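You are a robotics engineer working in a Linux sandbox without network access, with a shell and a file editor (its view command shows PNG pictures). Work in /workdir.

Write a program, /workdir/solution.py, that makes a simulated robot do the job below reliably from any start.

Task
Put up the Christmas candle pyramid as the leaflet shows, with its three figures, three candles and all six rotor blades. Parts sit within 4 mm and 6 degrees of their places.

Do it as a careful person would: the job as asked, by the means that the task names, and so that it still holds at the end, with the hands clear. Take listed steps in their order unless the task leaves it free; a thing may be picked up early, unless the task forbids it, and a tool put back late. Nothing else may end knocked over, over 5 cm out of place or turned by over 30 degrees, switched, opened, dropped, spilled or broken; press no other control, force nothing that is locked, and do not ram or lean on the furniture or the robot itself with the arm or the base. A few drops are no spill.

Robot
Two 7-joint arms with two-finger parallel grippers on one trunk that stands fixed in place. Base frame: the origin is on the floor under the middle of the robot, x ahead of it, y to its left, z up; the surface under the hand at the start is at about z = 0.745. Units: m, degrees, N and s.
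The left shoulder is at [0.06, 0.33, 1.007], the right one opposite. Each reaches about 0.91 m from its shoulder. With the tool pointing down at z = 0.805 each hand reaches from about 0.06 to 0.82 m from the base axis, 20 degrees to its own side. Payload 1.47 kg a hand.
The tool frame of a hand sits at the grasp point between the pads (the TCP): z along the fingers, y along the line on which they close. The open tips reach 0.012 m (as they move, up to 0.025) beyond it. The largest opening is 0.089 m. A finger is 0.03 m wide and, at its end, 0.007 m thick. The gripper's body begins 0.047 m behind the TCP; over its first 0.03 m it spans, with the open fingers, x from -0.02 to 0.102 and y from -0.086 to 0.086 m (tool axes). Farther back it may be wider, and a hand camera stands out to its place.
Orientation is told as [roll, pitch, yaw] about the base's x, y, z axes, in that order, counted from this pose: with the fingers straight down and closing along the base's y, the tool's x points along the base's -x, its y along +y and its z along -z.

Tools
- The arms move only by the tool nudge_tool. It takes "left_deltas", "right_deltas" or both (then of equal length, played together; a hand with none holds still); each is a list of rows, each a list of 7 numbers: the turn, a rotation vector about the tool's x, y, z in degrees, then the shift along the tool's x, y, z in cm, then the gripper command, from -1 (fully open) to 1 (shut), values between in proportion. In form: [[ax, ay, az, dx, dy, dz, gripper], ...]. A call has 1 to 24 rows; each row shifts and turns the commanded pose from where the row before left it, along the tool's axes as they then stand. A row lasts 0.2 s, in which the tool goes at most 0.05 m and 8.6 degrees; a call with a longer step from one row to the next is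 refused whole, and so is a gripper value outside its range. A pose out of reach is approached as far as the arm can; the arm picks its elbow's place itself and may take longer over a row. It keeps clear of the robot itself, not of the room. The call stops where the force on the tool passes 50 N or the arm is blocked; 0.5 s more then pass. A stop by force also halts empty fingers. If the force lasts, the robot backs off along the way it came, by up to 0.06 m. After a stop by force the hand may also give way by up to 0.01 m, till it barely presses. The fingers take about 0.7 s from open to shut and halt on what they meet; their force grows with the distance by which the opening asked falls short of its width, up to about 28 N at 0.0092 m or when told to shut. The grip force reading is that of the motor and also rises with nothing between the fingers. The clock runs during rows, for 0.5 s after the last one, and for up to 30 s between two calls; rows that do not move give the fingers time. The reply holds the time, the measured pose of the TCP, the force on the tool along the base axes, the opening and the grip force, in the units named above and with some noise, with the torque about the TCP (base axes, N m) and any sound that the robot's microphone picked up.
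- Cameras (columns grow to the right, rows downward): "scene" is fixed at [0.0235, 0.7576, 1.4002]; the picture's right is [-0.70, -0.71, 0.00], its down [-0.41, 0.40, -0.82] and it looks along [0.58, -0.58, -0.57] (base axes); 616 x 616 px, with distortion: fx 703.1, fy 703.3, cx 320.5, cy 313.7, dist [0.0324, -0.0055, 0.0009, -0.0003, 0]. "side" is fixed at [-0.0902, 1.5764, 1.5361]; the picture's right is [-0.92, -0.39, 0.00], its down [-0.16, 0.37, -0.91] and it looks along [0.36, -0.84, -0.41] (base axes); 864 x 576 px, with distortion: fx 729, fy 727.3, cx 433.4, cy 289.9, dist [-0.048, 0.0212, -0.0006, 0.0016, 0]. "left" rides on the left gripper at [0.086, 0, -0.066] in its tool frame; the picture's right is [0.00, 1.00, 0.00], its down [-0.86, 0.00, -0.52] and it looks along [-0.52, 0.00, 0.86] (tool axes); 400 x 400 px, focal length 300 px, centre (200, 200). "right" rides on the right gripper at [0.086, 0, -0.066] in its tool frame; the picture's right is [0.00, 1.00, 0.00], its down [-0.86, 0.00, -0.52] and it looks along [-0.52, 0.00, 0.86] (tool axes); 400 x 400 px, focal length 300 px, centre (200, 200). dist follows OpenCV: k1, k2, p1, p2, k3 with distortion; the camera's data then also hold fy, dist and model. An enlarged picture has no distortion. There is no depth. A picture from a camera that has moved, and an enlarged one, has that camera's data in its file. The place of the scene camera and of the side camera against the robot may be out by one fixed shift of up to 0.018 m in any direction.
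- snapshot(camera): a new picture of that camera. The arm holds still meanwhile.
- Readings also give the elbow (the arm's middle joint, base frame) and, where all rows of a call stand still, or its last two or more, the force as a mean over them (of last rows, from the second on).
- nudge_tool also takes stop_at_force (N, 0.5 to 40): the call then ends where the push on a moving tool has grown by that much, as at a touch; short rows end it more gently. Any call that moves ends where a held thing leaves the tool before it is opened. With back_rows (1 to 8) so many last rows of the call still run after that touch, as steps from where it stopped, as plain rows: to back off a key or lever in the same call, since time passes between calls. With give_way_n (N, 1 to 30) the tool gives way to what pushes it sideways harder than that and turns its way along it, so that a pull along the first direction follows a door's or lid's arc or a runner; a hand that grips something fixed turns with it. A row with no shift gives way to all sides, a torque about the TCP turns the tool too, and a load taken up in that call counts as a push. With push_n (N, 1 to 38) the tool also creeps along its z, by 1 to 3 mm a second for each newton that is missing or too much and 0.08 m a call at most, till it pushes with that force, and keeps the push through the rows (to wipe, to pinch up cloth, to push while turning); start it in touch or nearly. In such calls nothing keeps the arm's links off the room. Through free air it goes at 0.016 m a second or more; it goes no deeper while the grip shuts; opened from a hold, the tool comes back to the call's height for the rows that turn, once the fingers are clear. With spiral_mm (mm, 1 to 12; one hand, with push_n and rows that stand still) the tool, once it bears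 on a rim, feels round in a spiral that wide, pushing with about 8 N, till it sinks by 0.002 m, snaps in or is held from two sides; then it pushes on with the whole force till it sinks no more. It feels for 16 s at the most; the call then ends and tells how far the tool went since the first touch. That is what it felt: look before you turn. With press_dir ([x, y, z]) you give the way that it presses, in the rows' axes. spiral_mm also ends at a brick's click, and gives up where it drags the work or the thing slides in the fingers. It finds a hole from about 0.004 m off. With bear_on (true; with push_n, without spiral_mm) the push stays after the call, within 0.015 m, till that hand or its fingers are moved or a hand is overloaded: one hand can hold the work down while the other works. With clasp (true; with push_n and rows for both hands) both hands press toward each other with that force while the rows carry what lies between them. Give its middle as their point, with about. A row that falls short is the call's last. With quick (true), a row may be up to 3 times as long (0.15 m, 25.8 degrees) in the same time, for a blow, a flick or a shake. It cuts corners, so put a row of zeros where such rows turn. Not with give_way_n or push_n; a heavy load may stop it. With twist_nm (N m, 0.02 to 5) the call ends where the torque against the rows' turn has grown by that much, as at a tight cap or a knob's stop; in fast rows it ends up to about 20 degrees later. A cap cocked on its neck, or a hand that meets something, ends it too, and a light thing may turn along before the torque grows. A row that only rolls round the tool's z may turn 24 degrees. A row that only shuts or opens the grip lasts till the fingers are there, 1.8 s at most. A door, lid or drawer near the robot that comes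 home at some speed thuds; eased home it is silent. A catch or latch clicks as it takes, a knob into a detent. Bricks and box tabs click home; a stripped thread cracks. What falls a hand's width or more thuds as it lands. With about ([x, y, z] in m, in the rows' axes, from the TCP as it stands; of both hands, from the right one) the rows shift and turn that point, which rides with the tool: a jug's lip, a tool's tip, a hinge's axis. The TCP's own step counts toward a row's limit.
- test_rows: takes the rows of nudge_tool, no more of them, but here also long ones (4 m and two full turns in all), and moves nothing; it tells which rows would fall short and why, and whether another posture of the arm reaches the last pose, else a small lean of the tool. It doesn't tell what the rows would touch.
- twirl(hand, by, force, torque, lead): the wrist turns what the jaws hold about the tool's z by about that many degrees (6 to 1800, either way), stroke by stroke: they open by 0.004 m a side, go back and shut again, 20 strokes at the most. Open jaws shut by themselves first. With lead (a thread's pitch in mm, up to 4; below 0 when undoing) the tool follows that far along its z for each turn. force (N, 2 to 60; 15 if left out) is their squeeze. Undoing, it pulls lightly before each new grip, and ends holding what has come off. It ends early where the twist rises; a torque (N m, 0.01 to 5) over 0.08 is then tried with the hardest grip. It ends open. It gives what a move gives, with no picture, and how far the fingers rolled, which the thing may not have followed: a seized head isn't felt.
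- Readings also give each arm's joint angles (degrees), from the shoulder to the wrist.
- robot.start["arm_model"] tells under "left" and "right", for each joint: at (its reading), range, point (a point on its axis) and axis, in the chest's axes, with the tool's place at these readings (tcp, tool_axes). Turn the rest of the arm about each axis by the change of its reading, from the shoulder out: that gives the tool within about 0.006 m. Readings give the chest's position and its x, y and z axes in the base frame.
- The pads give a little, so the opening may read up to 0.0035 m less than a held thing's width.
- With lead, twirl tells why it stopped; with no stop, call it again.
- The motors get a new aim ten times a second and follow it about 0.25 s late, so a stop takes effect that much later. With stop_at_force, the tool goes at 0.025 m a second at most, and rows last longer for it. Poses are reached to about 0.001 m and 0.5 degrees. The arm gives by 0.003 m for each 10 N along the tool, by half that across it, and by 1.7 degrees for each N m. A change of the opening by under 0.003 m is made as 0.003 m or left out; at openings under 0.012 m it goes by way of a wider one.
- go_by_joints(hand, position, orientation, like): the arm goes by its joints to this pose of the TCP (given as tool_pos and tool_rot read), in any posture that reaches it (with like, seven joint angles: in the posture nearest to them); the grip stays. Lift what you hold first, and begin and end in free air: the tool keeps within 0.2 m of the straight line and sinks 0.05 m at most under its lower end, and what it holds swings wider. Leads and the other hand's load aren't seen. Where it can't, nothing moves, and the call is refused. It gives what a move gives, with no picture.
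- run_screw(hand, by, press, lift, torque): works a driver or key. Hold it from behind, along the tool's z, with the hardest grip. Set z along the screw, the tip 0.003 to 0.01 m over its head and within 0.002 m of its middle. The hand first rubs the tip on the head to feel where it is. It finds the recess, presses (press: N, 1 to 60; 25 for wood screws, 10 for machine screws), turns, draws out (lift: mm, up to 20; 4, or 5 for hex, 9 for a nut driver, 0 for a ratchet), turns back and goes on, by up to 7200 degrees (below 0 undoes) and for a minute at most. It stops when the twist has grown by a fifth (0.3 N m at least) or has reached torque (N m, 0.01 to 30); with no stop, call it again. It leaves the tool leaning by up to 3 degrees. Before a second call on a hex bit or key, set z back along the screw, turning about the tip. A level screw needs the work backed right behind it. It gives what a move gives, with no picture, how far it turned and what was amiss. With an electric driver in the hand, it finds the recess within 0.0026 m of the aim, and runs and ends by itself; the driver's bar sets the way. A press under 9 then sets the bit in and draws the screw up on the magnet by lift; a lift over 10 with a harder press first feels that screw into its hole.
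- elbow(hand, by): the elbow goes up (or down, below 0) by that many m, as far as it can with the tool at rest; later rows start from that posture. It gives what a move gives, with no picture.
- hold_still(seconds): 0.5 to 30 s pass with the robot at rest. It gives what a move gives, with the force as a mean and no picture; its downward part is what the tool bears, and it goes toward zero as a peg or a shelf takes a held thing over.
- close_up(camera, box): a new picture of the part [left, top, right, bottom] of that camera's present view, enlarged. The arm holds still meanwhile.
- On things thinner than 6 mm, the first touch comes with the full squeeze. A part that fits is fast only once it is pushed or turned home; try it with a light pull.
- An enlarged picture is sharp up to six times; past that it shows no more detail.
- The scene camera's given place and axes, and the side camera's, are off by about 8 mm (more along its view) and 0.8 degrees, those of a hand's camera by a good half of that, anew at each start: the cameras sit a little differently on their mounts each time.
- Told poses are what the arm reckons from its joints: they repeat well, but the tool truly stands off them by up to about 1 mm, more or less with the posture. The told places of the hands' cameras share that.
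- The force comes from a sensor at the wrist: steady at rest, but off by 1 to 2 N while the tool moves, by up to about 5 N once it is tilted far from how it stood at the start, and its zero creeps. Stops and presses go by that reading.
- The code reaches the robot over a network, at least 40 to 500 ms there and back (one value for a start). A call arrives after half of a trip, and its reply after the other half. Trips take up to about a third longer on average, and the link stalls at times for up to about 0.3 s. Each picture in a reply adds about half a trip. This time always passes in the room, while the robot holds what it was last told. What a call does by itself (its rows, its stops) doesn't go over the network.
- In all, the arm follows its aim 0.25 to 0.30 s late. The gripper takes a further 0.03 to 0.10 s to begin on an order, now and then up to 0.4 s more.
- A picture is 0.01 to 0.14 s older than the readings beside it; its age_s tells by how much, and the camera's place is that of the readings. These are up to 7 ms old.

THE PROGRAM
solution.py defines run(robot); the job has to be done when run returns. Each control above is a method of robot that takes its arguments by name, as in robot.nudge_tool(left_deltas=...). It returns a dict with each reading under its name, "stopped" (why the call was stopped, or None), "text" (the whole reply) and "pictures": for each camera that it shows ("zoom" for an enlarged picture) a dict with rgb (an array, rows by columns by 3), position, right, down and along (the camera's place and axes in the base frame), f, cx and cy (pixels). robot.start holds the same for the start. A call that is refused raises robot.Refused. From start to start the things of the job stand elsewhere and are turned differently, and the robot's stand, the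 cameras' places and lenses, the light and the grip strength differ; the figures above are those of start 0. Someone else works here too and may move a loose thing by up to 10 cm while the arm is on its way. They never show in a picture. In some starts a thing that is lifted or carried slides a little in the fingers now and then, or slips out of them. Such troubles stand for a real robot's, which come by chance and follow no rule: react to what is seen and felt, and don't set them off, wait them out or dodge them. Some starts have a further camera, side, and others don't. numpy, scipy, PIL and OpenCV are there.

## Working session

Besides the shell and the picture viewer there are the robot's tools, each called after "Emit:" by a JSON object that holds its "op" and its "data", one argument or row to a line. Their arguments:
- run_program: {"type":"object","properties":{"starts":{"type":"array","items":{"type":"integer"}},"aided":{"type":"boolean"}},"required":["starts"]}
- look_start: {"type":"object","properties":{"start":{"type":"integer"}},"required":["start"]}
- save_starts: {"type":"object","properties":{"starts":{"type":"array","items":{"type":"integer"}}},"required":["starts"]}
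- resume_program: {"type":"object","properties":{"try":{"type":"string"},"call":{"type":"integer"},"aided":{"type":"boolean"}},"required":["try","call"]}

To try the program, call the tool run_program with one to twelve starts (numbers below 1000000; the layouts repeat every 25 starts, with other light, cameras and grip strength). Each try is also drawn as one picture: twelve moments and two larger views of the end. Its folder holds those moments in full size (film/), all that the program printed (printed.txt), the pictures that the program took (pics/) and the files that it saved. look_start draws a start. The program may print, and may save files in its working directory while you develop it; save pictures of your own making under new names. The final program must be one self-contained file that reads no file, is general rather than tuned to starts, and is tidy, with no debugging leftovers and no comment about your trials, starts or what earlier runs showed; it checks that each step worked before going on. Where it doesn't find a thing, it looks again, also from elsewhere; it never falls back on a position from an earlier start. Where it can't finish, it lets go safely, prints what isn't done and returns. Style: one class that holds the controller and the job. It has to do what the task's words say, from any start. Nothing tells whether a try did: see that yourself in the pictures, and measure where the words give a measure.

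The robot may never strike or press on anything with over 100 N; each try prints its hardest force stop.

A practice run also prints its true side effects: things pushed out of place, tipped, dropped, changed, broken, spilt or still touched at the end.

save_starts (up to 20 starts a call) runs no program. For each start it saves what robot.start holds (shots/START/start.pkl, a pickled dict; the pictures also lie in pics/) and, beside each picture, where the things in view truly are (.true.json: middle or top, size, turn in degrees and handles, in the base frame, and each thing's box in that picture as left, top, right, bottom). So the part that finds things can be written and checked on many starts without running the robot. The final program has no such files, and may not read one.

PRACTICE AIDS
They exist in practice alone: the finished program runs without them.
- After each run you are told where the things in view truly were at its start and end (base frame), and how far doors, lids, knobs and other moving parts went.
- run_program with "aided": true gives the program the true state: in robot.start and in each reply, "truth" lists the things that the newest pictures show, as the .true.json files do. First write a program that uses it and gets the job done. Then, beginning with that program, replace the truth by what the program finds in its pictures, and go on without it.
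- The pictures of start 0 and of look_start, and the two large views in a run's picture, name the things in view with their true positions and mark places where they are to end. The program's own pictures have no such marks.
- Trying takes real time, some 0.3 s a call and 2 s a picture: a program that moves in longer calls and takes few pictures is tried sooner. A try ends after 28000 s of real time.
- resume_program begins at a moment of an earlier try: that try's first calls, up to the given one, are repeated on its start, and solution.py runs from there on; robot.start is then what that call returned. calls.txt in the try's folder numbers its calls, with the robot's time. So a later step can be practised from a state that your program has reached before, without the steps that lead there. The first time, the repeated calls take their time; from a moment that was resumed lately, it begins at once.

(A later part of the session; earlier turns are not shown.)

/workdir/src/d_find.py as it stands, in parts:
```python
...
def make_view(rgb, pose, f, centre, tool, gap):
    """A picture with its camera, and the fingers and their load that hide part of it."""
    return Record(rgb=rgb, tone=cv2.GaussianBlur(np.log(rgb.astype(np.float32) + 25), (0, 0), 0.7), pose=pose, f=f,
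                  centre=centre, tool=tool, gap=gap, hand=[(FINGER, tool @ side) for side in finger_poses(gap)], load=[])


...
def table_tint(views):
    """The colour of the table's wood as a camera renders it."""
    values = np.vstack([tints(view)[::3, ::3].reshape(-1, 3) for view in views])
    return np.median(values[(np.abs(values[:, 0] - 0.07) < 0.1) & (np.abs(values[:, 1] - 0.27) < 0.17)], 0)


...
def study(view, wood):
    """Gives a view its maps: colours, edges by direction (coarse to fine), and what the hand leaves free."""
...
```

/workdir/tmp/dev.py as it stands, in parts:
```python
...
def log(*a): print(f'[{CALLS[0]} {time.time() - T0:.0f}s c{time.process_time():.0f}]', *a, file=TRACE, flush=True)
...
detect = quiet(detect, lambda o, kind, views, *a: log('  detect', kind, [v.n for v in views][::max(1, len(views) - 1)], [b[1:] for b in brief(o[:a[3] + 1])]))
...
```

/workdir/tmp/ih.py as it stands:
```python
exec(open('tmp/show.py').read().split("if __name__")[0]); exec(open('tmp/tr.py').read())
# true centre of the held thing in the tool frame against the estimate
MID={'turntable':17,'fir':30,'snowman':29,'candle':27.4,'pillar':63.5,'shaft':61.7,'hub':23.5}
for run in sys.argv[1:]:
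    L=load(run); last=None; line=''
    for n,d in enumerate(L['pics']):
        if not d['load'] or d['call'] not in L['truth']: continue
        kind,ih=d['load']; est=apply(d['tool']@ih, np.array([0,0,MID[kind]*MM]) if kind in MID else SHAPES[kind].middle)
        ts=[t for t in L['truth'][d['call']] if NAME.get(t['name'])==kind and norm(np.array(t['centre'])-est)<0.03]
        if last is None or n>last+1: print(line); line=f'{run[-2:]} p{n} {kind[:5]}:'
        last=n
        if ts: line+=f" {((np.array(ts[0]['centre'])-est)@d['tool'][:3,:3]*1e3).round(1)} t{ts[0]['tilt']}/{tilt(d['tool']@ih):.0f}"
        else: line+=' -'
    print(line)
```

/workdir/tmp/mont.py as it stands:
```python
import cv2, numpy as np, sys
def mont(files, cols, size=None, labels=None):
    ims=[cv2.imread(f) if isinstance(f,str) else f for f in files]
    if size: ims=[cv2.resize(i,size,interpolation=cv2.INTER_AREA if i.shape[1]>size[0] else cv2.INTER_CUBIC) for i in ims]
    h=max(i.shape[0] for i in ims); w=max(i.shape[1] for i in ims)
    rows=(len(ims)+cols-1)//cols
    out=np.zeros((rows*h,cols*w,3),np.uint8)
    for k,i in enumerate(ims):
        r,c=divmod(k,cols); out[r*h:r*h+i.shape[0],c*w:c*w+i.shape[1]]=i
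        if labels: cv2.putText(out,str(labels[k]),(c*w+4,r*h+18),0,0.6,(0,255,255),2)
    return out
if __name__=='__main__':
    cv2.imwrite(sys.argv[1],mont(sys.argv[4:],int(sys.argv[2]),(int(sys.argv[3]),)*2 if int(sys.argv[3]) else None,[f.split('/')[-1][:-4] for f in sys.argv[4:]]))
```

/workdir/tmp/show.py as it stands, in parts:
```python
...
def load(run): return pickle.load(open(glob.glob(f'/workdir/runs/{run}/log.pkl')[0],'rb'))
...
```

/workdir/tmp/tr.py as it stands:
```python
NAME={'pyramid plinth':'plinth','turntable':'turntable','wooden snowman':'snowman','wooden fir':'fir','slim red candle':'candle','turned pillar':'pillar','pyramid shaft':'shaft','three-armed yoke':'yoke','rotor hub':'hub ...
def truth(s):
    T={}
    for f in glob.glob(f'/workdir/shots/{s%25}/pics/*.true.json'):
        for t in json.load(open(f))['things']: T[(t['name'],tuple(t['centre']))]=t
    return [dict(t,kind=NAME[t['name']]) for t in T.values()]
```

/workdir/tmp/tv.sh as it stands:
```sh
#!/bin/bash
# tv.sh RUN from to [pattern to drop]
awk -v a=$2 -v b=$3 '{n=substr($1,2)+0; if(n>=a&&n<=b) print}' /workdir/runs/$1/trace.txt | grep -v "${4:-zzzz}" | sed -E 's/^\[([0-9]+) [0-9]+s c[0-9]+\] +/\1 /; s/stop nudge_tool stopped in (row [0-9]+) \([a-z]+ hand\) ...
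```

```bash
cd /workdir && W=170 tmp/tv.sh 022_start73 60 2000 'touch\|stop nudge\|detect\|appraise\|lifted\|letgo\|fit#\|ENTER\| insert ' | head -150
```

```text
107 racks [('blade', 0.27, 302, -569, 766, 4), ('blade', 0.26, 349, -616, 765, 3), ('blade', 0.25, 436, -530, 766, 4), ('shaft', 0.16, 758, -353, 750, 0), ('blade', 0.15,
185 REFUSED go_by_joints it found no way there; nothing moved {'position': [0.014, -0.208, 0.808], 'orientation': [0.001, 51.998, 126.287], 'like': [110.494, 21.117, -6.0
190 REFUSED go_by_joints it found no way there; nothing moved {'position': [0.151, -0.204, 0.868], 'orientation': [-7.235, 52.06, 135.494], 'like': [86.752, 13.514, 5.036
197 REFUSED go_by_joints it found no way there; nothing moved {'position': [0.096, -0.165, 0.836], 'orientation': [21.115, 27.419, 74.844], 'like': [71.025, 12.419, 5.826
214 REFUSED go_by_joints it found no way there; nothing moved {'position': [-0.0, -0.204, 0.818], 'orientation': [-0.001, 51.998, 124.82], 'like': [111.637, 19.292, -5.62
236 REFUSED go_by_joints it found no way there; nothing moved {'position': [-0.01, -0.203, 0.816], 'orientation': [-0.0, 51.998, 123.735], 'like': [112.788, 19.551, -5.67
245 REFUSED go_by_joints it found no way there; nothing moved {'position': [0.107, -0.206, 0.846], 'orientation': [-0.043, 52.023, 53.722], 'like': [69.865, 14.993, 5.68,
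251 SEARCH ['snowman'] 0
263 REFUSED go_by_joints it found no way there; nothing moved {'position': [0.159, -0.364, 1.045], 'orientation': [18.169, -22.266, -66.825], 'like': [131.071, -93.604, 2
267 REFUSED go_by_joints it found no way there; nothing moved {'position': [0.141, -0.374, 1.045], 'orientation': [-17.481, -22.672, 3.204], 'like': [131.557, -90.956, 0.
272 REFUSED go_by_joints it found no way there; nothing moved {'position': [0.123, -0.385, 1.048], 'orientation': [-28.273, 8.985, 60.03], 'like': [132.043, -88.308, -0.7
278 REFUSED go_by_joints it found no way there; nothing moved {'position': [0.107, -0.397, 1.054], 'orientation': [-0.041, 32.0, 124.668], 'like': [132.528, -85.66, -2.38
284 REFUSED go_by_joints it found no way there; nothing moved {'position': [0.114, -0.369, 1.035], 'orientation': [-13.448, -13.996, -16.102], 'like': [74.092, -93.099, 2
288 REFUSED go_by_joints it found no way there; nothing moved {'position': [0.11, -0.359, 1.027], 'orientation': [-2.352, -13.676, -59.311], 'like': [45.983, -94.398, 1.7
292 REFUSED go_by_joints it found no way there; nothing moved {'position': [0.121, -0.359, 1.024], 'orientation': [6.975, -8.488, -102.327], 'like': [17.875, -95.698, 1.4
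297 REFUSED go_by_joints it found no way there; nothing moved {'position': [0.136, -0.38, 1.025], 'orientation': [12.757, 0.419, -144.36], 'like': [-10.234, -96.997, 1.07
304 REFUSED go_by_joints it found no way there; nothing moved {'position': [0.108, -0.467, 1.04], 'orientation': [10.115, 22.681, 131.268], 'like': [-66.451, -99.595, 0.3
352 racks [('snowman', 0.09, 308, -467, 752, 1)]
352 TAKE turntable 702.0 -277.0 751.8 -0.6 0.3 137.0 right cost 0.8 w22 az3 lean16 
365 LOSE turntable
365 SETBACK in check_load : the turntable slipped out of the fingers
365 SEARCH ['turntable'] 1
375 racks []
375 TAKE turntable 702.4 -277.2 751.7 0.7 0.6 -102.3 right cost 0.8 w22 az4 lean16 
398 inserted True 0.1 0.5 0.6 -0.1 -0.2 0.1 F [ 0.4 -0.5 0.3]
398 pecks [[0.1, 0.6, 0.6], [0.1, 0.5, 0.6]]
401 VERIFIED turntable True
401 TAKE fir 293.4 -510.9 758.9 78.2 54.5 12.4 right cost 8.0 w27 az112 lean23 camlow STOP 534.8 -302.8 759.5 180.0 86.0 -90.0
411 PUTDOWN fir
419 TAKE fir 535.0 -302.2 758.7 97.9 59.9 -173.2 right cost 3.2 w24 az-90 lean64 
445 MEASURED 2 0.5 -1.1 -0.0 -1.0 -1.7 -1.4
454 inserted True 0.3 -0.7 -1.6 -0.0 -0.2 0.0 F [ 0.5 -0.4 0.8]
454 pecks [[0.6, -0.5, -1.4], [0.3, -0.7, -1.6]]
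457 VERIFIED fir True
457 TAKE fir 243.4 -471.9 744.4 1.5 -1.0 55.4 right cost 2.4 w24 az101 lean32 camlow 
483 inserted True -0.5 -1.1 -1.5 -0.1 0.2 0.0 F [ 0.6 -0.6 0.9]
483 pecks [[-0.3, -0.7, -1.3], [-0.5, -1.1, -1.5]]
486 VERIFIED fir True
486 TAKE snowman 307.8 -466.8 752.3 0.8 -1.0 -45.0 right cost 1.4 w20 az88 lean30 
511 inserted True 0.0 -0.2 -1.3 -0.2 0.2 -0.3 F [ 0.4 -0.2 0.9]
511 pecks [[-0.0, -0.3, -1.3], [0.0, -0.2, -1.3]]
514 VERIFIED snowman True
514 TAKE candle 220.8 -555.2 752.2 0.0 -2.0 -45.1 right cost 1.2 w14 az-177 lean29 
535 SLID?
543 MEASURED 2 -1.4 -2.3 0.5 -1.1 2.4 0.4
552 inserted True 0.3 0.1 -0.3 -0.1 -0.1 -0.2 F [ 0.8 -0.5 0.6]
552 pecks [[0.3, 0.1, -0.2], [0.3, 0.1, -0.3]]
555 VERIFIED candle True
555 TAKE candle 393.0 -440.1 744.6 -0.3 -2.8 56.8 right cost 0.9 w14 az-140 lean12 
574 SLID?
579 inserted True 0.2 -0.1 -0.4 -0.1 -0.2 -0.1 F [ 1.7 -0.1 0.7]
579 pecks [[0.2, -0.3, -0.5], [0.2, -0.1, -0.4]]
582 VERIFIED candle True
582 TAKE candle 285.3 -432.4 749.0 1.5 -0.4 -166.5 right cost 1.3 w14 az104 lean29 
611 inserted True -0.1 -0.3 0.2 -0.2 -0.2 -0.3 F [ 0.6 -0.1 1. ]
611 pecks [[0.1, -0.4, 0.2], [-0.1, -0.3, 0.2]]
614 VERIFIED candle True
614 TAKE pillar 882.2 -219.5 751.7 1.1 -0.9 -42.7 right cost 1.1 w14 az3 lean31 
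646 MEASURED 2 -1.4 -1.1 -0.1 -0.3 0.4 0.1
655 inserted True 0.2 -0.6 -0.8 -0.2 -0.0 0.1 F [0.5 0.1 0.8]
655 pecks [[-0.4, -0.2, -0.8], [0.2, -0.6, -0.8]]
658 VERIFIED pillar True
658 TAKE pillar 840.0 -263.7 751.9 0.4 -0.4 -42.6 right cost 0.8 w14 az2 lean31 
692 inserted True -0.1 -0.4 -1.2 0.2 -0.3 -0.2 F [0.5 0.2 1. ]
692 pecks [[-0.1, -0.2, 7.8], [0.7, 0.8, 8.2], [-0.3, -0.1, -1.2], [-0.1, -0.4, -1.2]]
695 VERIFIED pillar True
695 TAKE pillar 799.7 -308.2 751.8 0.3 -0.5 -42.5 right cost 0.8 w14 az2 lean16 
723 inserted True -0.3 0.2 -0.7 0.0 -0.2 -0.1 F [ 1.3 -0.1 1.5]
723 pecks [[-0.2, 0.1, -0.7], [-0.3, 0.2, -0.7]]
726 VERIFIED pillar True
726 TAKE shaft 758.3 -352.7 750.5 0.0 -0.3 -42.3 right cost 0.8 w10 az2 lean15 
749 MEASURED 2 -0.1 0.4 -0.9 0.1 0.0 -0.1
759 inserted True 1.1 1.2 -0.3 0.1 0.1 -0.2 F [ 0.6 -0.3 0.8]
759 pecks [[0.3, 0.4, -0.3], [1.1, 1.2, -0.3]]
762 VERIFIED shaft True
762 TAKE yoke 731.7 -141.3 750.9 0.4 -0.4 -42.9 right cost 2.2 w16 az16 lean6 
780 SLID?
788 MEASURED 2 -0.4 -0.3 -2.6 -2.7 1.4 0.4
797 inserted True 0.7 1.2 -2.3 0.1 0.2 -0.2 F [0.8 0.1 0.7]
797 pecks [[0.6, 0.7, -2.3], [0.7, 1.2, -2.3]]
800 VERIFIED yoke True
800 TAKE hub 626.1 -218.0 751.2 0.6 -0.7 -72.7 right cost 0.9 w16 az105 lean14 
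826 inserted True 0.6 0.7 -0.3 -0.0 -0.2 -0.0 F [0.9 0.1 1.9]
826 pecks [[1.1, 0.7, -0.2], [0.6, 0.7, -0.3]]
829 VERIFIED hub True
829 TAKE blade 445.5 -601.1 761.2 -31.5 11.7 -38.4 right cost 5.3 w9 az-84 lean37 
857 MEASURED 1 0.6 1.4 -3.3 0.6 -2.2 -0.7
869 inserted True -0.3 1.1 0.7 0.0 0.1 0.1 F [ 0.7 -0.1 2.3]
869 pecks [[0.5, 0.2, 1.2], [-0.3, 1.1, 0.7]]
872 VERIFIED blade True
872 TAKE blade 320.3 -725.2 761.3 -15.9 3.6 18.8 right cost 1.9 w9 az-121 lean24 
891 SLID?
899 MEASURED 2 0.6 -1.5 -4.3 -0.7 2.1 0.8
907 inserted True -0.7 -1.8 -5.4 -0.2 0.5 -0.1 F [0.4 0.2 8.5]
907 pecks [[0.4, -0.3, -4.4], [-0.7, -1.8, -5.4]]
910 VERIFIED blade True
910 TAKE blade 302.3 -569.4 765.6 -3.3 2.7 -134.4 right cost 3.7 w9 az49 lean48 
939 inserted True 0.2 0.4 -2.4 0.4 0.1 -0.2 F [ 0.1 -0.3 5.8]
939 pecks [[0.0, -0.6, 0.6], [0.2, 0.4, -2.4]]
942 VERIFIED blade True
942 TAKE blade 349.3 -616.5 764.6 -2.4 2.1 -134.9 right cost 3.2 w9 az47 lean47 
971 MEASURED 2 -1.5 -1.4 -0.9 -0.2 5.7 0.8
980 inserted True 1.2 -0.1 -3.1 -0.4 -0.0 0.2 F [0.8 0.3 7.6]
980 pecks [[0.7, 0.4, -1.9], [1.2, -0.1, -3.1]]
983 VERIFIED blade True
983 TAKE blade 435.5 -529.8 765.6 -2.8 3.2 -134.7 right cost 4.4 w9 az49 lean38 
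1003 SLID?
1011 MEASURED 2 -1.1 -0.1 0.3 0.0 3.8 0.7
1015 SLID?
1019 inserted True -1.1 -0.2 0.4 -0.2 0.3 -0.2 F [0.2 0.1 2.2]
1019 pecks [[-1.6, -0.5, 0.6], [-1.1, -0.2, 0.4]]
1022 VERIFIED blade True
1022 SPIN -60 right cost 2.2 az-13 lean4
1037 spun 559.2 -433.4 888.9 3.8 -2.1 -131.1
1037 TAKE blade 388.6 -482.6 765.6 -2.8 2.9 -133.6 right cost 3.3 w9 az49 lean48 
1066 inserted True 0.2 0.4 -1.9 0.1 0.2 0.2 F [0.4 0.2 6.1]
1066 pecks [[-0.2, 0.8, -0.1], [0.2, 0.4, -1.9]]
1069 VERIFIED blade True
1069 CHECK ROTOR
1079 rotor 560.1 -434.8 890.0 1.2 -0.7 -132.5 ['0.3 -0.1 1.0 -1.7 4.0 -0.2', '0.1 -0.4 0.1 0.9 5.0 0.5', '0.2 -0.5 -0.0 -1.8 2.6 0.1', '0.2 0.7 -2.9 -0.8 4.9 -0.3', '0.7 
1081 end
```

```bash
cd /workdir && W=230 tmp/tv.sh 022_start73 60 356 'touch\|stop nudge\|lifted\|letgo\|fit#\| insert ' | head -120; cat runs/022_start73/calls.txt | sed -n 255,310p | tr '\n' ';'
```

```text
78 detect plinth [8, 17] [(0.17, 559, -434, 745, 0)]
78 ENTER [('plinth', 0.17, 559, -434, 745, 0)] 
78 detect frame tray [8, 17] [(0.17, 745, -218, 745, 0), (0.09, 337, -584, 745, 0)]
78 ENTER [('frame t', 0.17, 745, -218, 745, 0)] 
78 detect blade tray [8, 17] [(0.15, 337, -584, 745, 0), (0.03, 293, -540, 745, 0)]
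78 ENTER [('blade t', 0.15, 337, -584, 745, 0)] 
78 detect leaflet [8, 17] [(0.37, 648, -593, 746, 0), (0.16, 731, -525, 745, 0)]
78 ENTER [('leaflet', 0.37, 648, -593, 746, 0)] 
107 racks [('blade', 0.27, 302, -569, 766, 4), ('blade', 0.26, 349, -616, 765, 3), ('blade', 0.25, 436, -530, 766, 4), ('shaft', 0.16, 758, -353, 750, 0), ('blade', 0.15, 389, -483, 766, 4), ('pillar', 0.11, 882, -220, 752, 1), ('
107 ENTER [('blade', 0.27, 302, -569, 766, 4)] 
107 ENTER [('blade', 0.26, 349, -616, 765, 3)] 
107 ENTER [('blade', 0.25, 436, -530, 766, 4)] 
107 ENTER [('shaft', 0.16, 758, -353, 750, 0)] 
107 ENTER [('blade', 0.15, 389, -483, 766, 4)] 
107 ENTER [('pillar', 0.11, 882, -220, 752, 1)] 
107 ENTER [('candle', 0.1, 221, -555, 752, 2)] 
107 ENTER [('pillar', 0.08, 840, -264, 752, 1)] 
107 ENTER [('pillar', 0.07, 800, -308, 752, 1)] 
107 detect turntable [8, 22] [(0.28, 702, -277, 752, 1), (0.05, 703, -277, 760, 17)]
107 ENTER [('turntab', 0.28, 702, -277, 752, 1)] 
107 detect hub [8, 22] [(0.18, 626, -218, 751, 1), (0.08, 626, -220, 759, 6)]
107 ENTER [('hub', 0.18, 626, -218, 751, 1)] 
107 detect yoke [8, 22] [(0.18, 732, -141, 751, 1), (0.04, 723, -142, 765, 3)]
107 ENTER [('yoke', 0.18, 732, -141, 751, 1)] 
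107 detect blade [8, 22] [(0.35, 446, -601, 761, 33), (0.3, 320, -725, 761, 16)]
107 ENTER [('blade', 0.35, 446, -601, 761, 33)] 
107 ENTER [('blade', 0.3, 320, -725, 761, 16)] 
107 detect candle [8, 22] [(0.07, 391, -443, 746, 1), (0.06, 285, -433, 745, 1), (0.02, 281, -435, 748, 60)]
107 detect fir [8, 22] [(0.07, 293, -509, 762, 85), (0.05, 244, -472, 744, 1), (0.04, 279, -965, 744, 60)]
107 detect snowman [8, 22] [(0.06, 48, -260, 767, 81), (0.05, 63, -260, 773, 76)]
107 detect candle [8, 22] [(0.07, 391, -443, 746, 1), (0.06, 285, -433, 745, 0), (0.02, 280, -435, 749, 68)]
107 detect fir [8, 22] [(0.07, 293, -509, 761, 85), (0.05, 244, -472, 744, 2), (0.03, 268, -966, 744, 57)]
107 detect snowman [8, 22] [(0.07, 66, -260, 766, 78), (0.05, 78, -262, 750, 79)]
107 detect candle [8, 22] [(0.06, 391, -443, 746, 1), (0.05, 284, -434, 748, 3), (0.02, 280, -435, 749, 76)]
123 appraise [('candle', 0.12, 392, -441, 745, 2)]
123 detect candle [23, 24] [(0.14, 393, -440, 745, 3), (0.04, 381, -450, 771, 116)]
123 ENTER [('candle', 0.14, 393, -440, 745, 3)] 
141 appraise [('candle', 0.13, 285, -432, 749, 2)]
141 detect candle [25, 26] [(0.13, 285, -433, 745, 0), (0.05, 275, -441, 767, 111)]
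141 ENTER [('candle', 0.13, 285, -432, 749, 2)] 
141 detect fir [8, 22] [(0.07, 293, -509, 762, 85), (0.05, 244, -472, 744, 2), (0.04, 277, -971, 750, 59)]
158 appraise [('fir', 0.08, 293, -509, 763, 86)]
158 detect fir [27, 28] [(0.11, 293, -511, 759, 83)]
158 ENTER [('fir', 0.11, 293, -511, 759, 83)] 
176 appraise [('fir', 0.13, 243, -472, 744, 2)]
176 detect fir [29, 30] [(0.16, 243, -472, 744, 2), (0.03, 249, -452, 745, 59)]
176 ENTER [('fir', 0.16, 243, -472, 744, 2)] 
176 detect snowman [8, 22] [(0.05, 80, -262, 750, 79), (0.04, 56, -260, 758, 75)]
185 REFUSED go_by_joints it found no way there; nothing moved {'position': [0.014, -0.208, 0.808], 'orientation': [0.001, 51.998, 126.287], 'like': [110.494, 21.117, -6.018, 128.36, -99.616, 36.757, 141.017]}
190 REFUSED go_by_joints it found no way there; nothing moved {'position': [0.151, -0.204, 0.868], 'orientation': [-7.235, 52.06, 135.494], 'like': [86.752, 13.514, 5.036, 128.715, -88.448, 42.201, 123.792]}
197 REFUSED go_by_joints it found no way there; nothing moved {'position': [0.096, -0.165, 0.836], 'orientation': [21.115, 27.419, 74.844], 'like': [71.025, 12.419, 5.826, 130.079, 55.308, 37.734, -78.862]}
204 appraise [('snowman', 0.01, 80, -261, 744, 72)]
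204 detect snowman [31, 32] [(0.02, 68, -308, 774, 110), (0.01, 62, -308, 773, 102)]
214 REFUSED go_by_joints it found no way there; nothing moved {'position': [-0.0, -0.204, 0.818], 'orientation': [-0.001, 51.998, 124.82], 'like': [111.637, 19.292, -5.629, 129.175, -98.433, 36.851, 139.318]}
226 appraise [('snowman', 0.01, 54, -256, 755, 74)]
226 detect snowman [33, 34] [(0.03, 75, -303, 793, 111), (0.03, 65, -309, 770, 107)]
236 REFUSED go_by_joints it found no way there; nothing moved {'position': [-0.01, -0.203, 0.816], 'orientation': [-0.0, 51.998, 123.735], 'like': [112.788, 19.551, -5.679, 129.138, -98.681, 36.863, 139.683]}
245 REFUSED go_by_joints it found no way there; nothing moved {'position': [0.107, -0.206, 0.846], 'orientation': [-0.043, 52.023, 53.722], 'like': [69.865, 14.993, 5.68, 130.265, 94.624, 36.695, -134.055]}
251 appraise [('snowman', 0.0, 46, -260, 762, 86)]
251 detect snowman [35, 36] [(0.03, 75, -304, 792, 110), (0.02, -4, -318, 774, 65)]
251 SEARCH ['snowman'] 0
263 REFUSED go_by_joints it found no way there; nothing moved {'position': [0.159, -0.364, 1.045], 'orientation': [18.169, -22.266, -66.825], 'like': [131.071, -93.604, 2.645, 150.722, -16.128, 148.141, 1.7]}
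267 REFUSED go_by_joints it found no way there; nothing moved {'position': [0.141, -0.374, 1.045], 'orientation': [-17.481, -22.672, 3.204], 'like': [131.557, -90.956, 0.967, 150.233, -9.492, 148.112, -55.2]}
272 REFUSED go_by_joints it found no way there; nothing moved {'position': [0.123, -0.385, 1.048], 'orientation': [-28.273, 8.985, 60.03], 'like': [132.043, -88.308, -0.71, 149.744, -2.857, 148.083, -112.1]}
278 REFUSED go_by_joints it found no way there; nothing moved {'position': [0.107, -0.397, 1.054], 'orientation': [-0.041, 32.0, 124.668], 'like': [132.528, -85.66, -2.388, 149.255, 3.779, 148.054, -169.0]}
284 REFUSED go_by_joints it found no way there; nothing moved {'position': [0.114, -0.369, 1.035], 'orientation': [-13.448, -13.996, -16.102], 'like': [74.092, -93.099, 2.143, 152.978, -15.772, 132.78, -97.971]}
288 REFUSED go_by_joints it found no way there; nothing moved {'position': [0.11, -0.359, 1.027], 'orientation': [-2.352, -13.676, -59.311], 'like': [45.983, -94.398, 1.786, 154.955, -13.145, 124.659, -81.642]}
292 REFUSED go_by_joints it found no way there; nothing moved {'position': [0.121, -0.359, 1.024], 'orientation': [6.975, -8.488, -102.327], 'like': [17.875, -95.698, 1.429, 156.933, -10.517, 116.539, -65.313]}
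297 REFUSED go_by_joints it found no way there; nothing moved {'position': [0.136, -0.38, 1.025], 'orientation': [12.757, 0.419, -144.36], 'like': [-10.234, -96.997, 1.072, 158.91, -7.889, 108.418, -48.984]}
304 REFUSED go_by_joints it found no way there; nothing moved {'position': [0.108, -0.467, 1.04], 'orientation': [10.115, 22.681, 131.268], 'like': [-66.451, -99.595, 0.357, 162.865, -2.634, 92.177, -16.327]}
352 racks [('snowman', 0.09, 308, -467, 752, 1)]
352 ENTER [('snowman', 0.09, 308, -467, 752, 1)] 
352 TAKE turntable 702.0 -277.0 751.8 -0.6 0.3 137.0 right cost 0.8 w22 az3 lean16 
255 463.9 s go_by_joints;256 465.0 s nudge_tool;257 466.8 s go_by_joints;258 467.6 s snapshot;259 469.4 s go_by_joints;260 470.9 s go_by_joints;261 474.8 s go_by_joints;262 475.2 s snapshot;263 477.7 s go_by_joints;264 480.8 s nudge_tool;265 483.4 s nudge_tool;266 484.5 s nudge_tool;267 485.6 s nudge_tool;268 487.1 s nudge_tool;269 488.2 s nudge_tool;270 489.3 s nudge_tool;271 490.5 s nudge_tool;272 491.6 s nudge_tool;273 493.4 s nudge_tool;274 494.5 s nudge_tool;275 495.6 s nudge_tool;276 498.4 s nudge_tool;277 504.5 s nudge_tool;278 505.6 s nudge_tool;279 507.1 s nudge_tool;280 508.2 s nudge_tool;281 509.3 s nudge_tool;282 510.4 s nudge_tool;283 511.5 s nudge_tool;284 511.9 s snapshot;285 513.8 s nudge_tool;286 514.9 s nudge_tool;287 516.0 s nudge_tool;288 517.1 s nudge_tool;289 518.6 s nudge_tool;290 520.1 s nudge_tool;291 521.2 s nudge_tool;292 523.2 s nudge_tool;293 525.4 s nudge_tool;294 526.5 s nudge_tool;295 527.6 s nudge_tool;296 528.7 s nudge_tool;297 530.0 s nudge_tool;298 531.4 s nudge_tool;299 532.5 s nudge_tool;300 533.7 s nudge_tool;301 535.4 s nudge_tool;302 538.3 s nudge_tool;303 541.4 s nudge_tool;304 544.2 s go_by_joints;305 546.2 s nudge_tool;306 548.0 s nudge_tool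;307 549.6 s nudge_tool;308 551.1 s nudge_tool;309 554.8 s go_by_joints;310 555.1 s snapshot;
```

```bash
cd /workdir && for r in runs/01[5-9]* runs/02*; do [ -f $r/trace.txt ] && echo "== $r $(grep -c VERIFIED $r/trace.txt) $(tail -1 $r/trace.txt | cut -c1-40)" && grep 'SETBACK\|SOUND' $r/trace.txt | cut -c1-150 | head -14; done
```

```text
== runs/015_start20 0 [596 1470s cpu308] end
[596 1470s cpu308] SETBACK in install : no plan
== runs/015_start46 0 [365 882s cpu218] end
[365 882s cpu218] SETBACK in install : no plan
== runs/016_start20 0 [101 102s cpu3] end
== runs/017_start25 3 [284 906s c165] end
[169 664s c148] SETBACK in check_load : the fir slipped out of the fingers
[192 724s c154] SETBACK in swing : the left arm could not take its way
[193 726s c155] SETBACK in swing : the left arm could not take its way
[194 728s c155] SETBACK in swing : the left arm could not take its way
[245 832s c161] SETBACK in fetch : no grip suits the fir
[258 856s c163] SETBACK in fetch : no grip suits the fir
[271 882s c164] SETBACK in fetch : no grip suits the fir
[284 906s c165] SETBACK in fetch : no grip suits the fir
== runs/017_start27 2 [534 1452s c191] end
[222 761s c163] SETBACK in place : the snowman did not go in
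[301 936s c166] SETBACK in place : the snowman did not go in
[417 1219s c168] SETBACK in place : the snowman did not go in
[419 1224s c168] SETBACK in check_load : the snowman slipped out of the fingers
[525 1432s c188] SETBACK in swing : the left arm could not take its way
[526 1433s c189] SETBACK in swing : the left arm could not take its way
[527 1435s c190] SETBACK in swing : the left arm could not take its way
[534 1452s c191] SETBACK in swing : the left arm could not take its way
== runs/017_start45 15 [728 1990s c200] end
[361 1078s c155] SETBACK in place : the candle did not go in
[509 1419s c168] SETBACK in take : the fingers did not close on the yoke
[512 1422s c169] SETBACK in take : the yoke is not where it was
[651 1751s c187] SETBACK in swing : the left arm could not take its way
[652 1752s c187] SETBACK in swing : the left arm could not take its way
[653 1753s c188] SETBACK in swing : the left arm could not take its way
[728 1989s c200] SETBACK in place : the blade did not go in
[728 1990s c200] SETBACK in put_down : there is no place for the blade
== runs/017_start46 15 [657 1717s c189] end
[178 651s c139] SETBACK in take : the fingers did not close on the snowman
[190 674s c140] SETBACK in take : the fingers did not close on the snowman
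[390 1088s c157] SETBACK in place : the candle did not go in
[657 1714s c186] SETBACK in move : the right arm found no free way
[657 1715s c187] SETBACK in move : the right arm found no free way
[657 1715s c187] SETBACK in move : the right arm found no free way
[657 1716s c188] SETBACK in move : the right arm found no free way
[657 1717s c189] SETBACK in move : the right arm found no free way
== runs/018_start25 0 [8 485s c6] end
== runs/018_start27 0 [11 441s c7] end
== runs/018_start45 0 [11 505s c6] end
== runs/019_start25 0 
== runs/020_start25 0 
== runs/021_start25 0 [193 118s c4] end
== runs/022_start50 19 [1067 3320s c479] end
[324 1734s c285] SETBACK in place : the candle did not go in
[685 2496s c361] SETBACK in place : the blade can't be set in with this grip
[963 3078s c439] SETBACK in place : the hub is not where it was
[976 3124s c448] SETBACK in place : the hub is not where it was
[989 3168s c457] SETBACK in place : the hub is not where it was
[1002 3209s c465] SETBACK in place : the hub is not where it was
[1015 3244s c469] SETBACK in spin : the hub can't be made out
[1021 3253s c470] SETBACK in take : the blade is not where it was
[1047 3293s c477] SETBACK in fetch : no grip suits the blade
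[1064 3316s c479] SETBACK in fetch : no grip suits the blade
== runs/022_start52 0 [86 276s c66]   ENTER [('hub', 0.21, 507
== runs/022_start61 0 [87 224s c54]   ENTER [('turntab', 0.31,
== runs/022_start70 0 [87 261s c81]   ENTER [('blade', 0.28, 7
== runs/022_start71 0 [86 233s c54]   ENTER [('turntab', 0.32,
== runs/022_start73 19 [1081 3306s c459] end
[365 1764s c292] SETBACK in check_load : the turntable slipped out of the fingers
```

```bash
cd /workdir && OMP_NUM_THREADS=1 python3 tmp/show.py 022_start50 3 1.2 108 110 111 116 59 60 && OMP_NUM_THREADS=1 python3 tmp/ih.py 022_start50 022_start73
```

```text
50 p25 turnt: [-1.6 -0.8 -1.1] t1/0 [-1.6 -0.8 -1.1] t1/0
50 p28 turnt: [-0.6 -0.8 -0.4] t0/0 [-0.1 -0.7  0.3] t0/0
50 p33 fir: [-0.9  0.1 -0.8] t24/25 [-0.6  0.1  0.1] t24/25
50 p36 fir: [-2.6  0.1 -2.3] t1/0 [-2.6 -0.2 -1.5] t1/0
50 p41 fir: [-0.3  0.4  0.8] t23/25 [-0.4  0.4 -0.2] t23/25
50 p44 fir: [-3.5  1.4 -1.4] t2/0 [-3.7  1.3 -1.9] t2/0
50 p49 snowm: [-1.2 -0.2 -0.7] t0/0 [-1.2 -0.2 -0.7] t0/0
50 p52 snowm: [ 0.5 -0.7 -0.1] t0/0 [ 1.5 -0.5 -0.4] t1/1
50 p57 candl: [-1.9 -0.4 -0.2] t25/25 [-1.9  0.1 -1.5] t25/25
50 p60 candl: [-5.4 -0.1  0.5] t14/0 [-5.3  0.2  0.3] t14/0 [-5.1 -0.   0.5] t11/25 [-5.1 -0.   0.5] t11/25
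50 p65 candl: [-1.2 -1.3 -1. ] t3/1 [-0.9 -1.7 -1.3] t2/0
50 p70 candl: [ 0.1 -0.7 -0.6] t25/25 [ 0.1 -0.7 -0.6] t25/25 [ 0.6 -0.7 -1.1] t1/0 [ 0.3 -0.  -0.5] t0/0
50 p77 candl: [-1.5 -0.1  0.9] t24/24 [-1.5 -0.1  0.9] t24/24
50 p80 candl: [ 0.5  0.1 -1.5] t0/0 [-0.2 -0.8 -1.1] t1/1
50 p85 pilla: [ 0.1  0.6 -0.8] t24/24 [ 0.7  0.6 -1.6] t24/24 [ 1.  -0.1 -1.7] t1/1 [ 0.5 -0.3 -1.3] t0/0
50 p94 pilla: [ 1.5 -0.2 -0.8] t25/25 [ 1.5 -0.2 -0.8] t25/25 [ 1.  -0.2 -2. ] t1/0 [ 0.8  0.2 -1.8] t1/0
50 p101 pilla: [ 1.  -0.6 -1.5] t25/25 [ 1.   0.4 -1.5] t25/25
50 p104 pilla: [ 0.  -0.8 -1.3] t1/0 [-0.1 -1.2 -1.3] t0/0
50 p109 shaft: [0.4 0.8 0. ] t27/25 [ 0.4 -0.2  0. ] t27/25 [ 0.7 -0.8 -0.7] t1/0 [ 0.8 -0.3 -0.6] t1/0
50 p116 yoke: [ 0.5 28.9  2.1] t22/25 [ 0.5 28.9  2.1] t22/25
50 p119 yoke: [-0.2 29.2 -0.6] t0/0 -
50 p124 hub: [-1.6  0.3 -1.1] t1/1 [-1.6  0.3 -1.1] t1/1
50 p127 hub: [ 0.1  0.  -1. ] t0/1 [ 0.   0.  -1.3] t0/0
50 p132 blade: [-2.5 -0.7  2.4] t4/0 [-2.5 -0.7  2.4] t4/0
50 p137 blade: [-0.7  0.2 -0.4] t2/1 [-0.7  0.2 -0.4] t2/1 [-0.4 -0.1 -0.5] t1/1 [-0.5 -0.7  0.4] t1/1
50 p144 blade: [-1.7  0.1  2.8] t30/27 [-1.2  0.1  1.9] t30/27 [-0.4  0.6  2.5] t4/7 [-1.8  1.   3.2] t3/6
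50 p151 blade: - - - -
50 p158 blade: - - - -
50 p165 blade: - - - -
50 p174 blade: - -
50 p177 blade: - -
50 p184 blade: - - - - - - - - - - - -

73 p59 turnt: [-1.2 -0.3  0. ] t0/0 [-1.2 -0.3  0. ] t0/0 [-0.9 -0.6 -0. ] t0/0 [-1.2  0.5 -0.2] t0/0
73 p68 fir: [-0.3  0.4  0.1] t23/25 [-0.4  0.4 -0.9] t23/25
73 p71 fir: [-0.7  2.3 -0.6] t0/0 [-0.7  0.7 -0.9] t0/0
73 p76 fir: [-0.7 -0.3 -0.2] t22/25 [-0.7 -0.3 -0.2] t22/25 [-0.7 -0.7  0.1] t2/0 [-1.1  0.4  0.4] t2/0
73 p83 snowm: [ 1.   0.3 -0.6] t25/25 [ 1.   0.3 -0.6] t25/25 [1.3 0.3 0.8] t0/0 [1.2 0.8 0.3] t0/0
73 p90 candl: [ 0.8  0.8 -0.2] t23/25 [ 0.8  0.8 -0.2] t23/25
73 p93 candl: [ 0.5  0.9 -0.4] t1/0 [-0.4  1.5 -0.4] t1/0
73 p98 candl: [-0.2  0.5 -1.2] t25/25 [-0.2  0.5 -1.2] t25/25 [-0.3  1.2 -1.5] t1/0 [-0.1  1.4 -0.8] t1/0
73 p105 candl: [ 1.1 -0.2  1.1] t25/25 [ 1.1 -0.2  1.1] t25/25 [-0.   0.3 -0.8] t0/0 [ 0.3  1.  -0.2] t0/0
73 p112 pilla: [-0.7 -0.8 -0.1] t25/25 [-0.6 -0.8 -1.1] t25/25
73 p115 pilla: [1.2 0.1 0.1] t0/0 [ 0.1  0.1 -0.5] t0/0
73 p120 pilla: [-0.5 -0.7 -1. ] t25/25 [-0.5 -0.7 -1. ] t25/25 [ 0.5 -0.1  0.4] t1/0 [ 0.2 -0.3 -0.2] t1/0
73 p127 pilla: [-1.2 -0.5 -0.2] t26/25 [-1.4 -0.5 -1.2] t26/25 [-0.7 -0.4 -0.5] t0/0 [-0.3 -0.2 -0.3] t0/0
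73 p134 shaft: [ 0.2 -0.6  0.5] t25/25 [ 0.2 -0.6  0.5] t25/25
73 p137 shaft: [ 0.3  0.  -0.5] t0/0 [-0.3 -0.4 -0.6] t0/0
73 p142 yoke: [-0.7  0.   3.4] t22/25 [-0.2  0.   2.5] t22/25
73 p145 yoke: [-0.3 -0.6  0.1] t0/0 [ 0.3 -1.  -0.3] t0/0
73 p150 hub: [0.9 0.3 0.9] t0/0 [0.9 0.3 0.9] t0/0 [ 0.4  0.7 -0.3] t1/0 [1.5 0.2 0.1] t1/0
73 p157 blade: [-1.4  0.7  0. ] t2/0 [-1.4  0.7  0. ] t2/0
73 p160 blade: [-0.9  1.4 -1.3] t2/1 [-2.   0.9 -0.6] t1/0
73 p165 blade: [-0.8 -0.6  3.6] t1/3 [-0.8 -0.6  3.6] t1/3
73 p168 blade: [ 1.1  1.  -2.1] t2/4 [ 1.5  1.3 -1.6] t3/5
73 p173 blade: - - - -
73 p180 blade: - -
73 p183 blade: - -
73 p188 blade: - -
73 p191 blade: - -
73 p198 blade: - - - -
```

View /workdir/tmp/a.png

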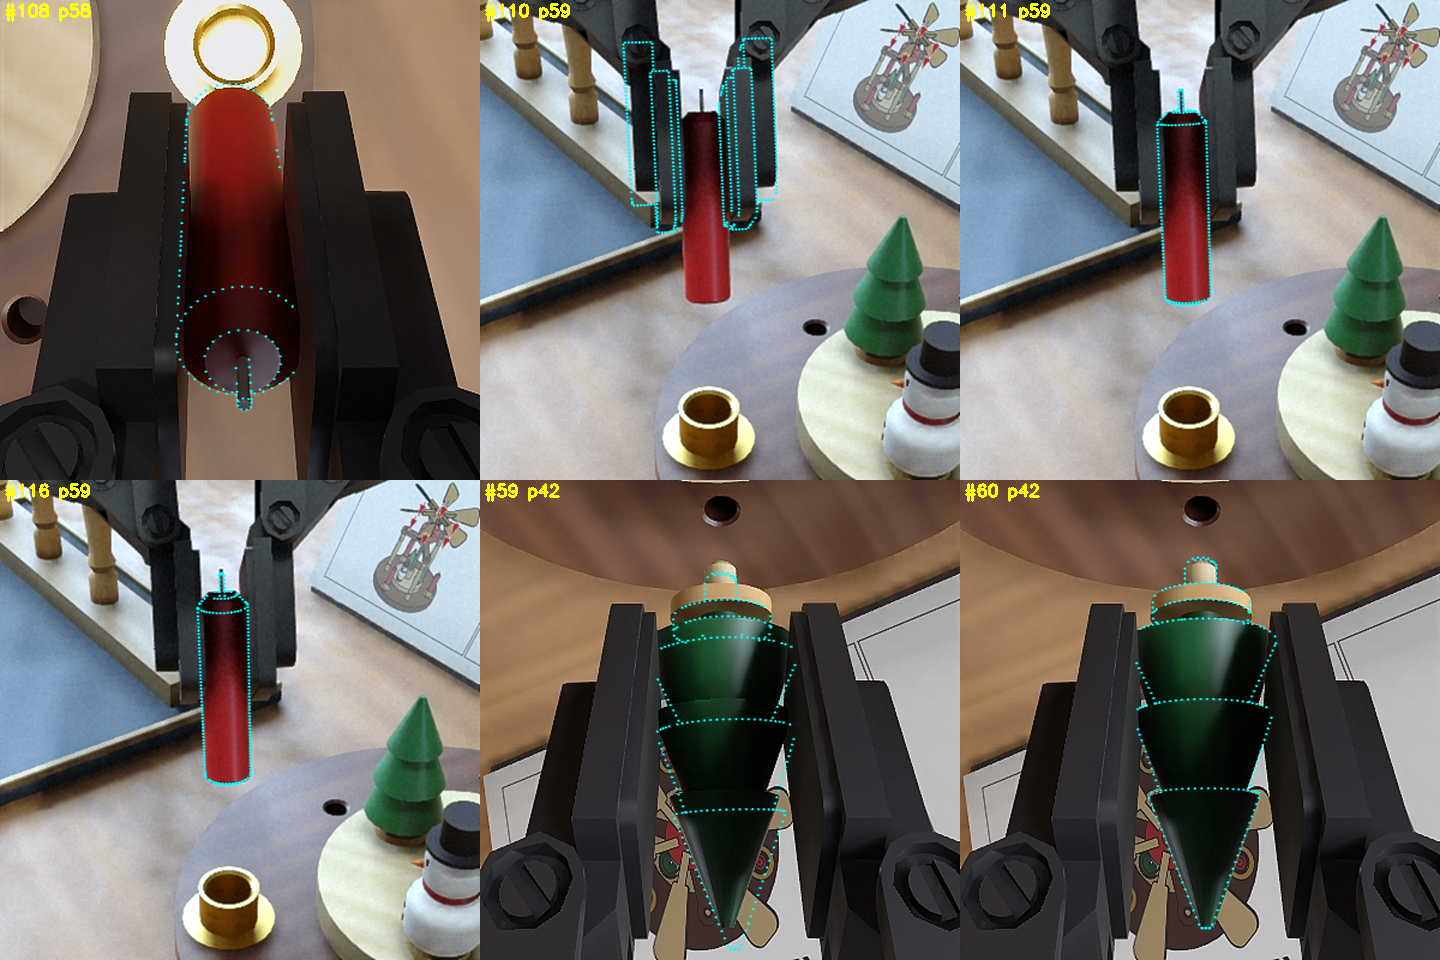

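```bash
cd /workdir && OMP_NUM_THREADS=1 python3 - <<'E'
import resource,time
def mem(t): print(t, resource.getrusage(resource.RUSAGE_SELF).ru_maxrss//1024,'MB', round(time.process_time(),1))
import numpy as np, cv2, scipy.spatial.transform
mem('libs'); print(np.__version__)
exec(open('tmp/o.py').read()); mem('src')
import pickle
d=pickle.load(open('runs/022_start50/log.pkl','rb'))
views=[make_view(cv2.imdecode(p['jpg'],1),p['pose'],p['f'],p['centre'],p['tool'],p['gap']) for p in d['pics'][8:23]]
T=d['truth']; del d
mem('views')
w=table_tint(views)
for v in views: study(v,w)
mem('study')
luck=np.random.default_rng(0)
for k in ('plinth','fir','blade'):
    r=detect(k,views,np.array([.65,.13,.745]),.65,[],1,luck); mem(k)
for run in ('022_start50','022_start73'):
    T=pickle.load(open(f'runs/{run}/log.pkl','rb'))['truth']; last=None
    for k in sorted(T):
        h=[(t['centre'],t['tilt']) for t in T[k] if t['name']=='rotor hub' and t['centre'][2]>.9]
        if h and h!=last: print(run[-2:],k,h); last=h
E
grep -n 'VERIFIED blade\|VERIFIED hub\|SPIN' runs/022_start50/trace.txt runs/022_start73/trace.txt | cut -c1-90
```

```text
libs 77 MB 0.4
2.3.5
src 264 MB 3.2
views 310 MB 3.4
study 634 MB 8.1
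plinth 665 MB 15.4
fir 665 MB 18.8
blade 665 MB 25.6
50 634 [([0.646, 0.153, 0.955], 1)]
50 647 [([0.683, 0.095, 0.933], 0)]
50 649 [([0.703, 0.132, 0.928], 0)]
50 657 [([0.703, 0.131, 0.912], 0)]
50 721 [([0.707, 0.133, 0.913], 6)]
50 749 [([0.707, 0.133, 0.913], 7)]
50 756 [([0.703, 0.132, 0.912], 0)]
50 789 [([0.706, 0.129, 0.913], 7)]
50 818 [([0.706, 0.125, 0.913], 9)]
50 857 [([0.707, 0.127, 0.913], 7)]
50 879 [([0.71, 0.128, 0.913], 7)]
50 924 [([0.703, 0.132, 0.912], 0)]
50 954 [([0.727, 0.122, 0.975], 33)]
50 958 [([0.546, 0.082, 0.991], 11)]
50 963 [([0.602, 0.263, 0.99], 11)]
50 967 [([0.727, 0.122, 0.971], 35)]
50 971 [([0.547, 0.082, 0.988], 9)]
50 976 [([0.602, 0.263, 0.987], 9)]
50 980 [([0.725, 0.123, 0.968], 37)]
50 984 [([0.548, 0.082, 0.984], 6)]
50 989 [([0.603, 0.261, 0.982], 4)]
50 993 [([0.723, 0.124, 0.961], 50)]
50 997 [([0.717, 0.127, 0.916], 35)]
73 816 [([0.526, -0.478, 0.958], 0)]
73 819 [([0.591, -0.46, 0.936], 1)]
73 821 [([0.558, -0.434, 0.931], 1)]
73 829 [([0.559, -0.434, 0.912], 0)]
73 872 [([0.56, -0.437, 0.913], 5)]
73 910 [([0.559, -0.434, 0.912], 0)]
73 942 [([0.557, -0.436, 0.913], 5)]
73 983 [([0.558, -0.434, 0.912], 0)]
73 1022 [([0.556, -0.433, 0.913], 4)]
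73 1045 [([0.558, -0.431, 0.913], 5)]
73 1069 [([0.559, -0.434, 0.912], 0)]
runs/022_start50/trace.txt:476:[657 2428s c350]   VERIFIED hub True
runs/022_start50/trace.txt:530:[721 2575s c368]   VERIFIED blade True
runs/022_start50/trace.txt:563:[756 2647s c378]   VERIFIED blade True
runs/022_start50/trace.txt:592:[789 2709s c387]   VERIFIED blade True
runs/022_start50/trace.txt:618:[818 2770s c395]   VERIFIED blade True
runs/022_start50/trace.txt:643:[857 2850s c406]   VERIFIED blade True
runs/022_start50/trace.txt:644:[857 2854s c410] SPIN 30 right cost 2.6 az36 lean47
runs/022_start50/trace.txt:690:[937 3010s c425]   VERIFIED blade False
runs/022_start50/trace.txt:811:[1009 3235s c468] SPIN -60 left cost 2.6 az55 lean28
runs/022_start73/trace.txt:424:[829 2750s c389]   VERIFIED hub True
runs/022_start73/trace.txt:458:[872 2848s c407]   VERIFIED blade True
runs/022_start73/trace.txt:491:[910 2932s c417]   VERIFIED blade True
runs/022_start73/trace.txt:516:[942 2996s c425]   VERIFIED blade True
runs/022_start73/trace.txt:551:[983 3090s c437]   VERIFIED blade True
runs/022_start73/trace.txt:587:[1022 3180s c446]   VERIFIED blade True
runs/022_start73/trace.txt:588:[1022 3182s c448] SPIN -60 right cost 2.2 az-13 lean4
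runs/022_start73/trace.txt:618:[1069 3285s c456]   VERIFIED blade True
```

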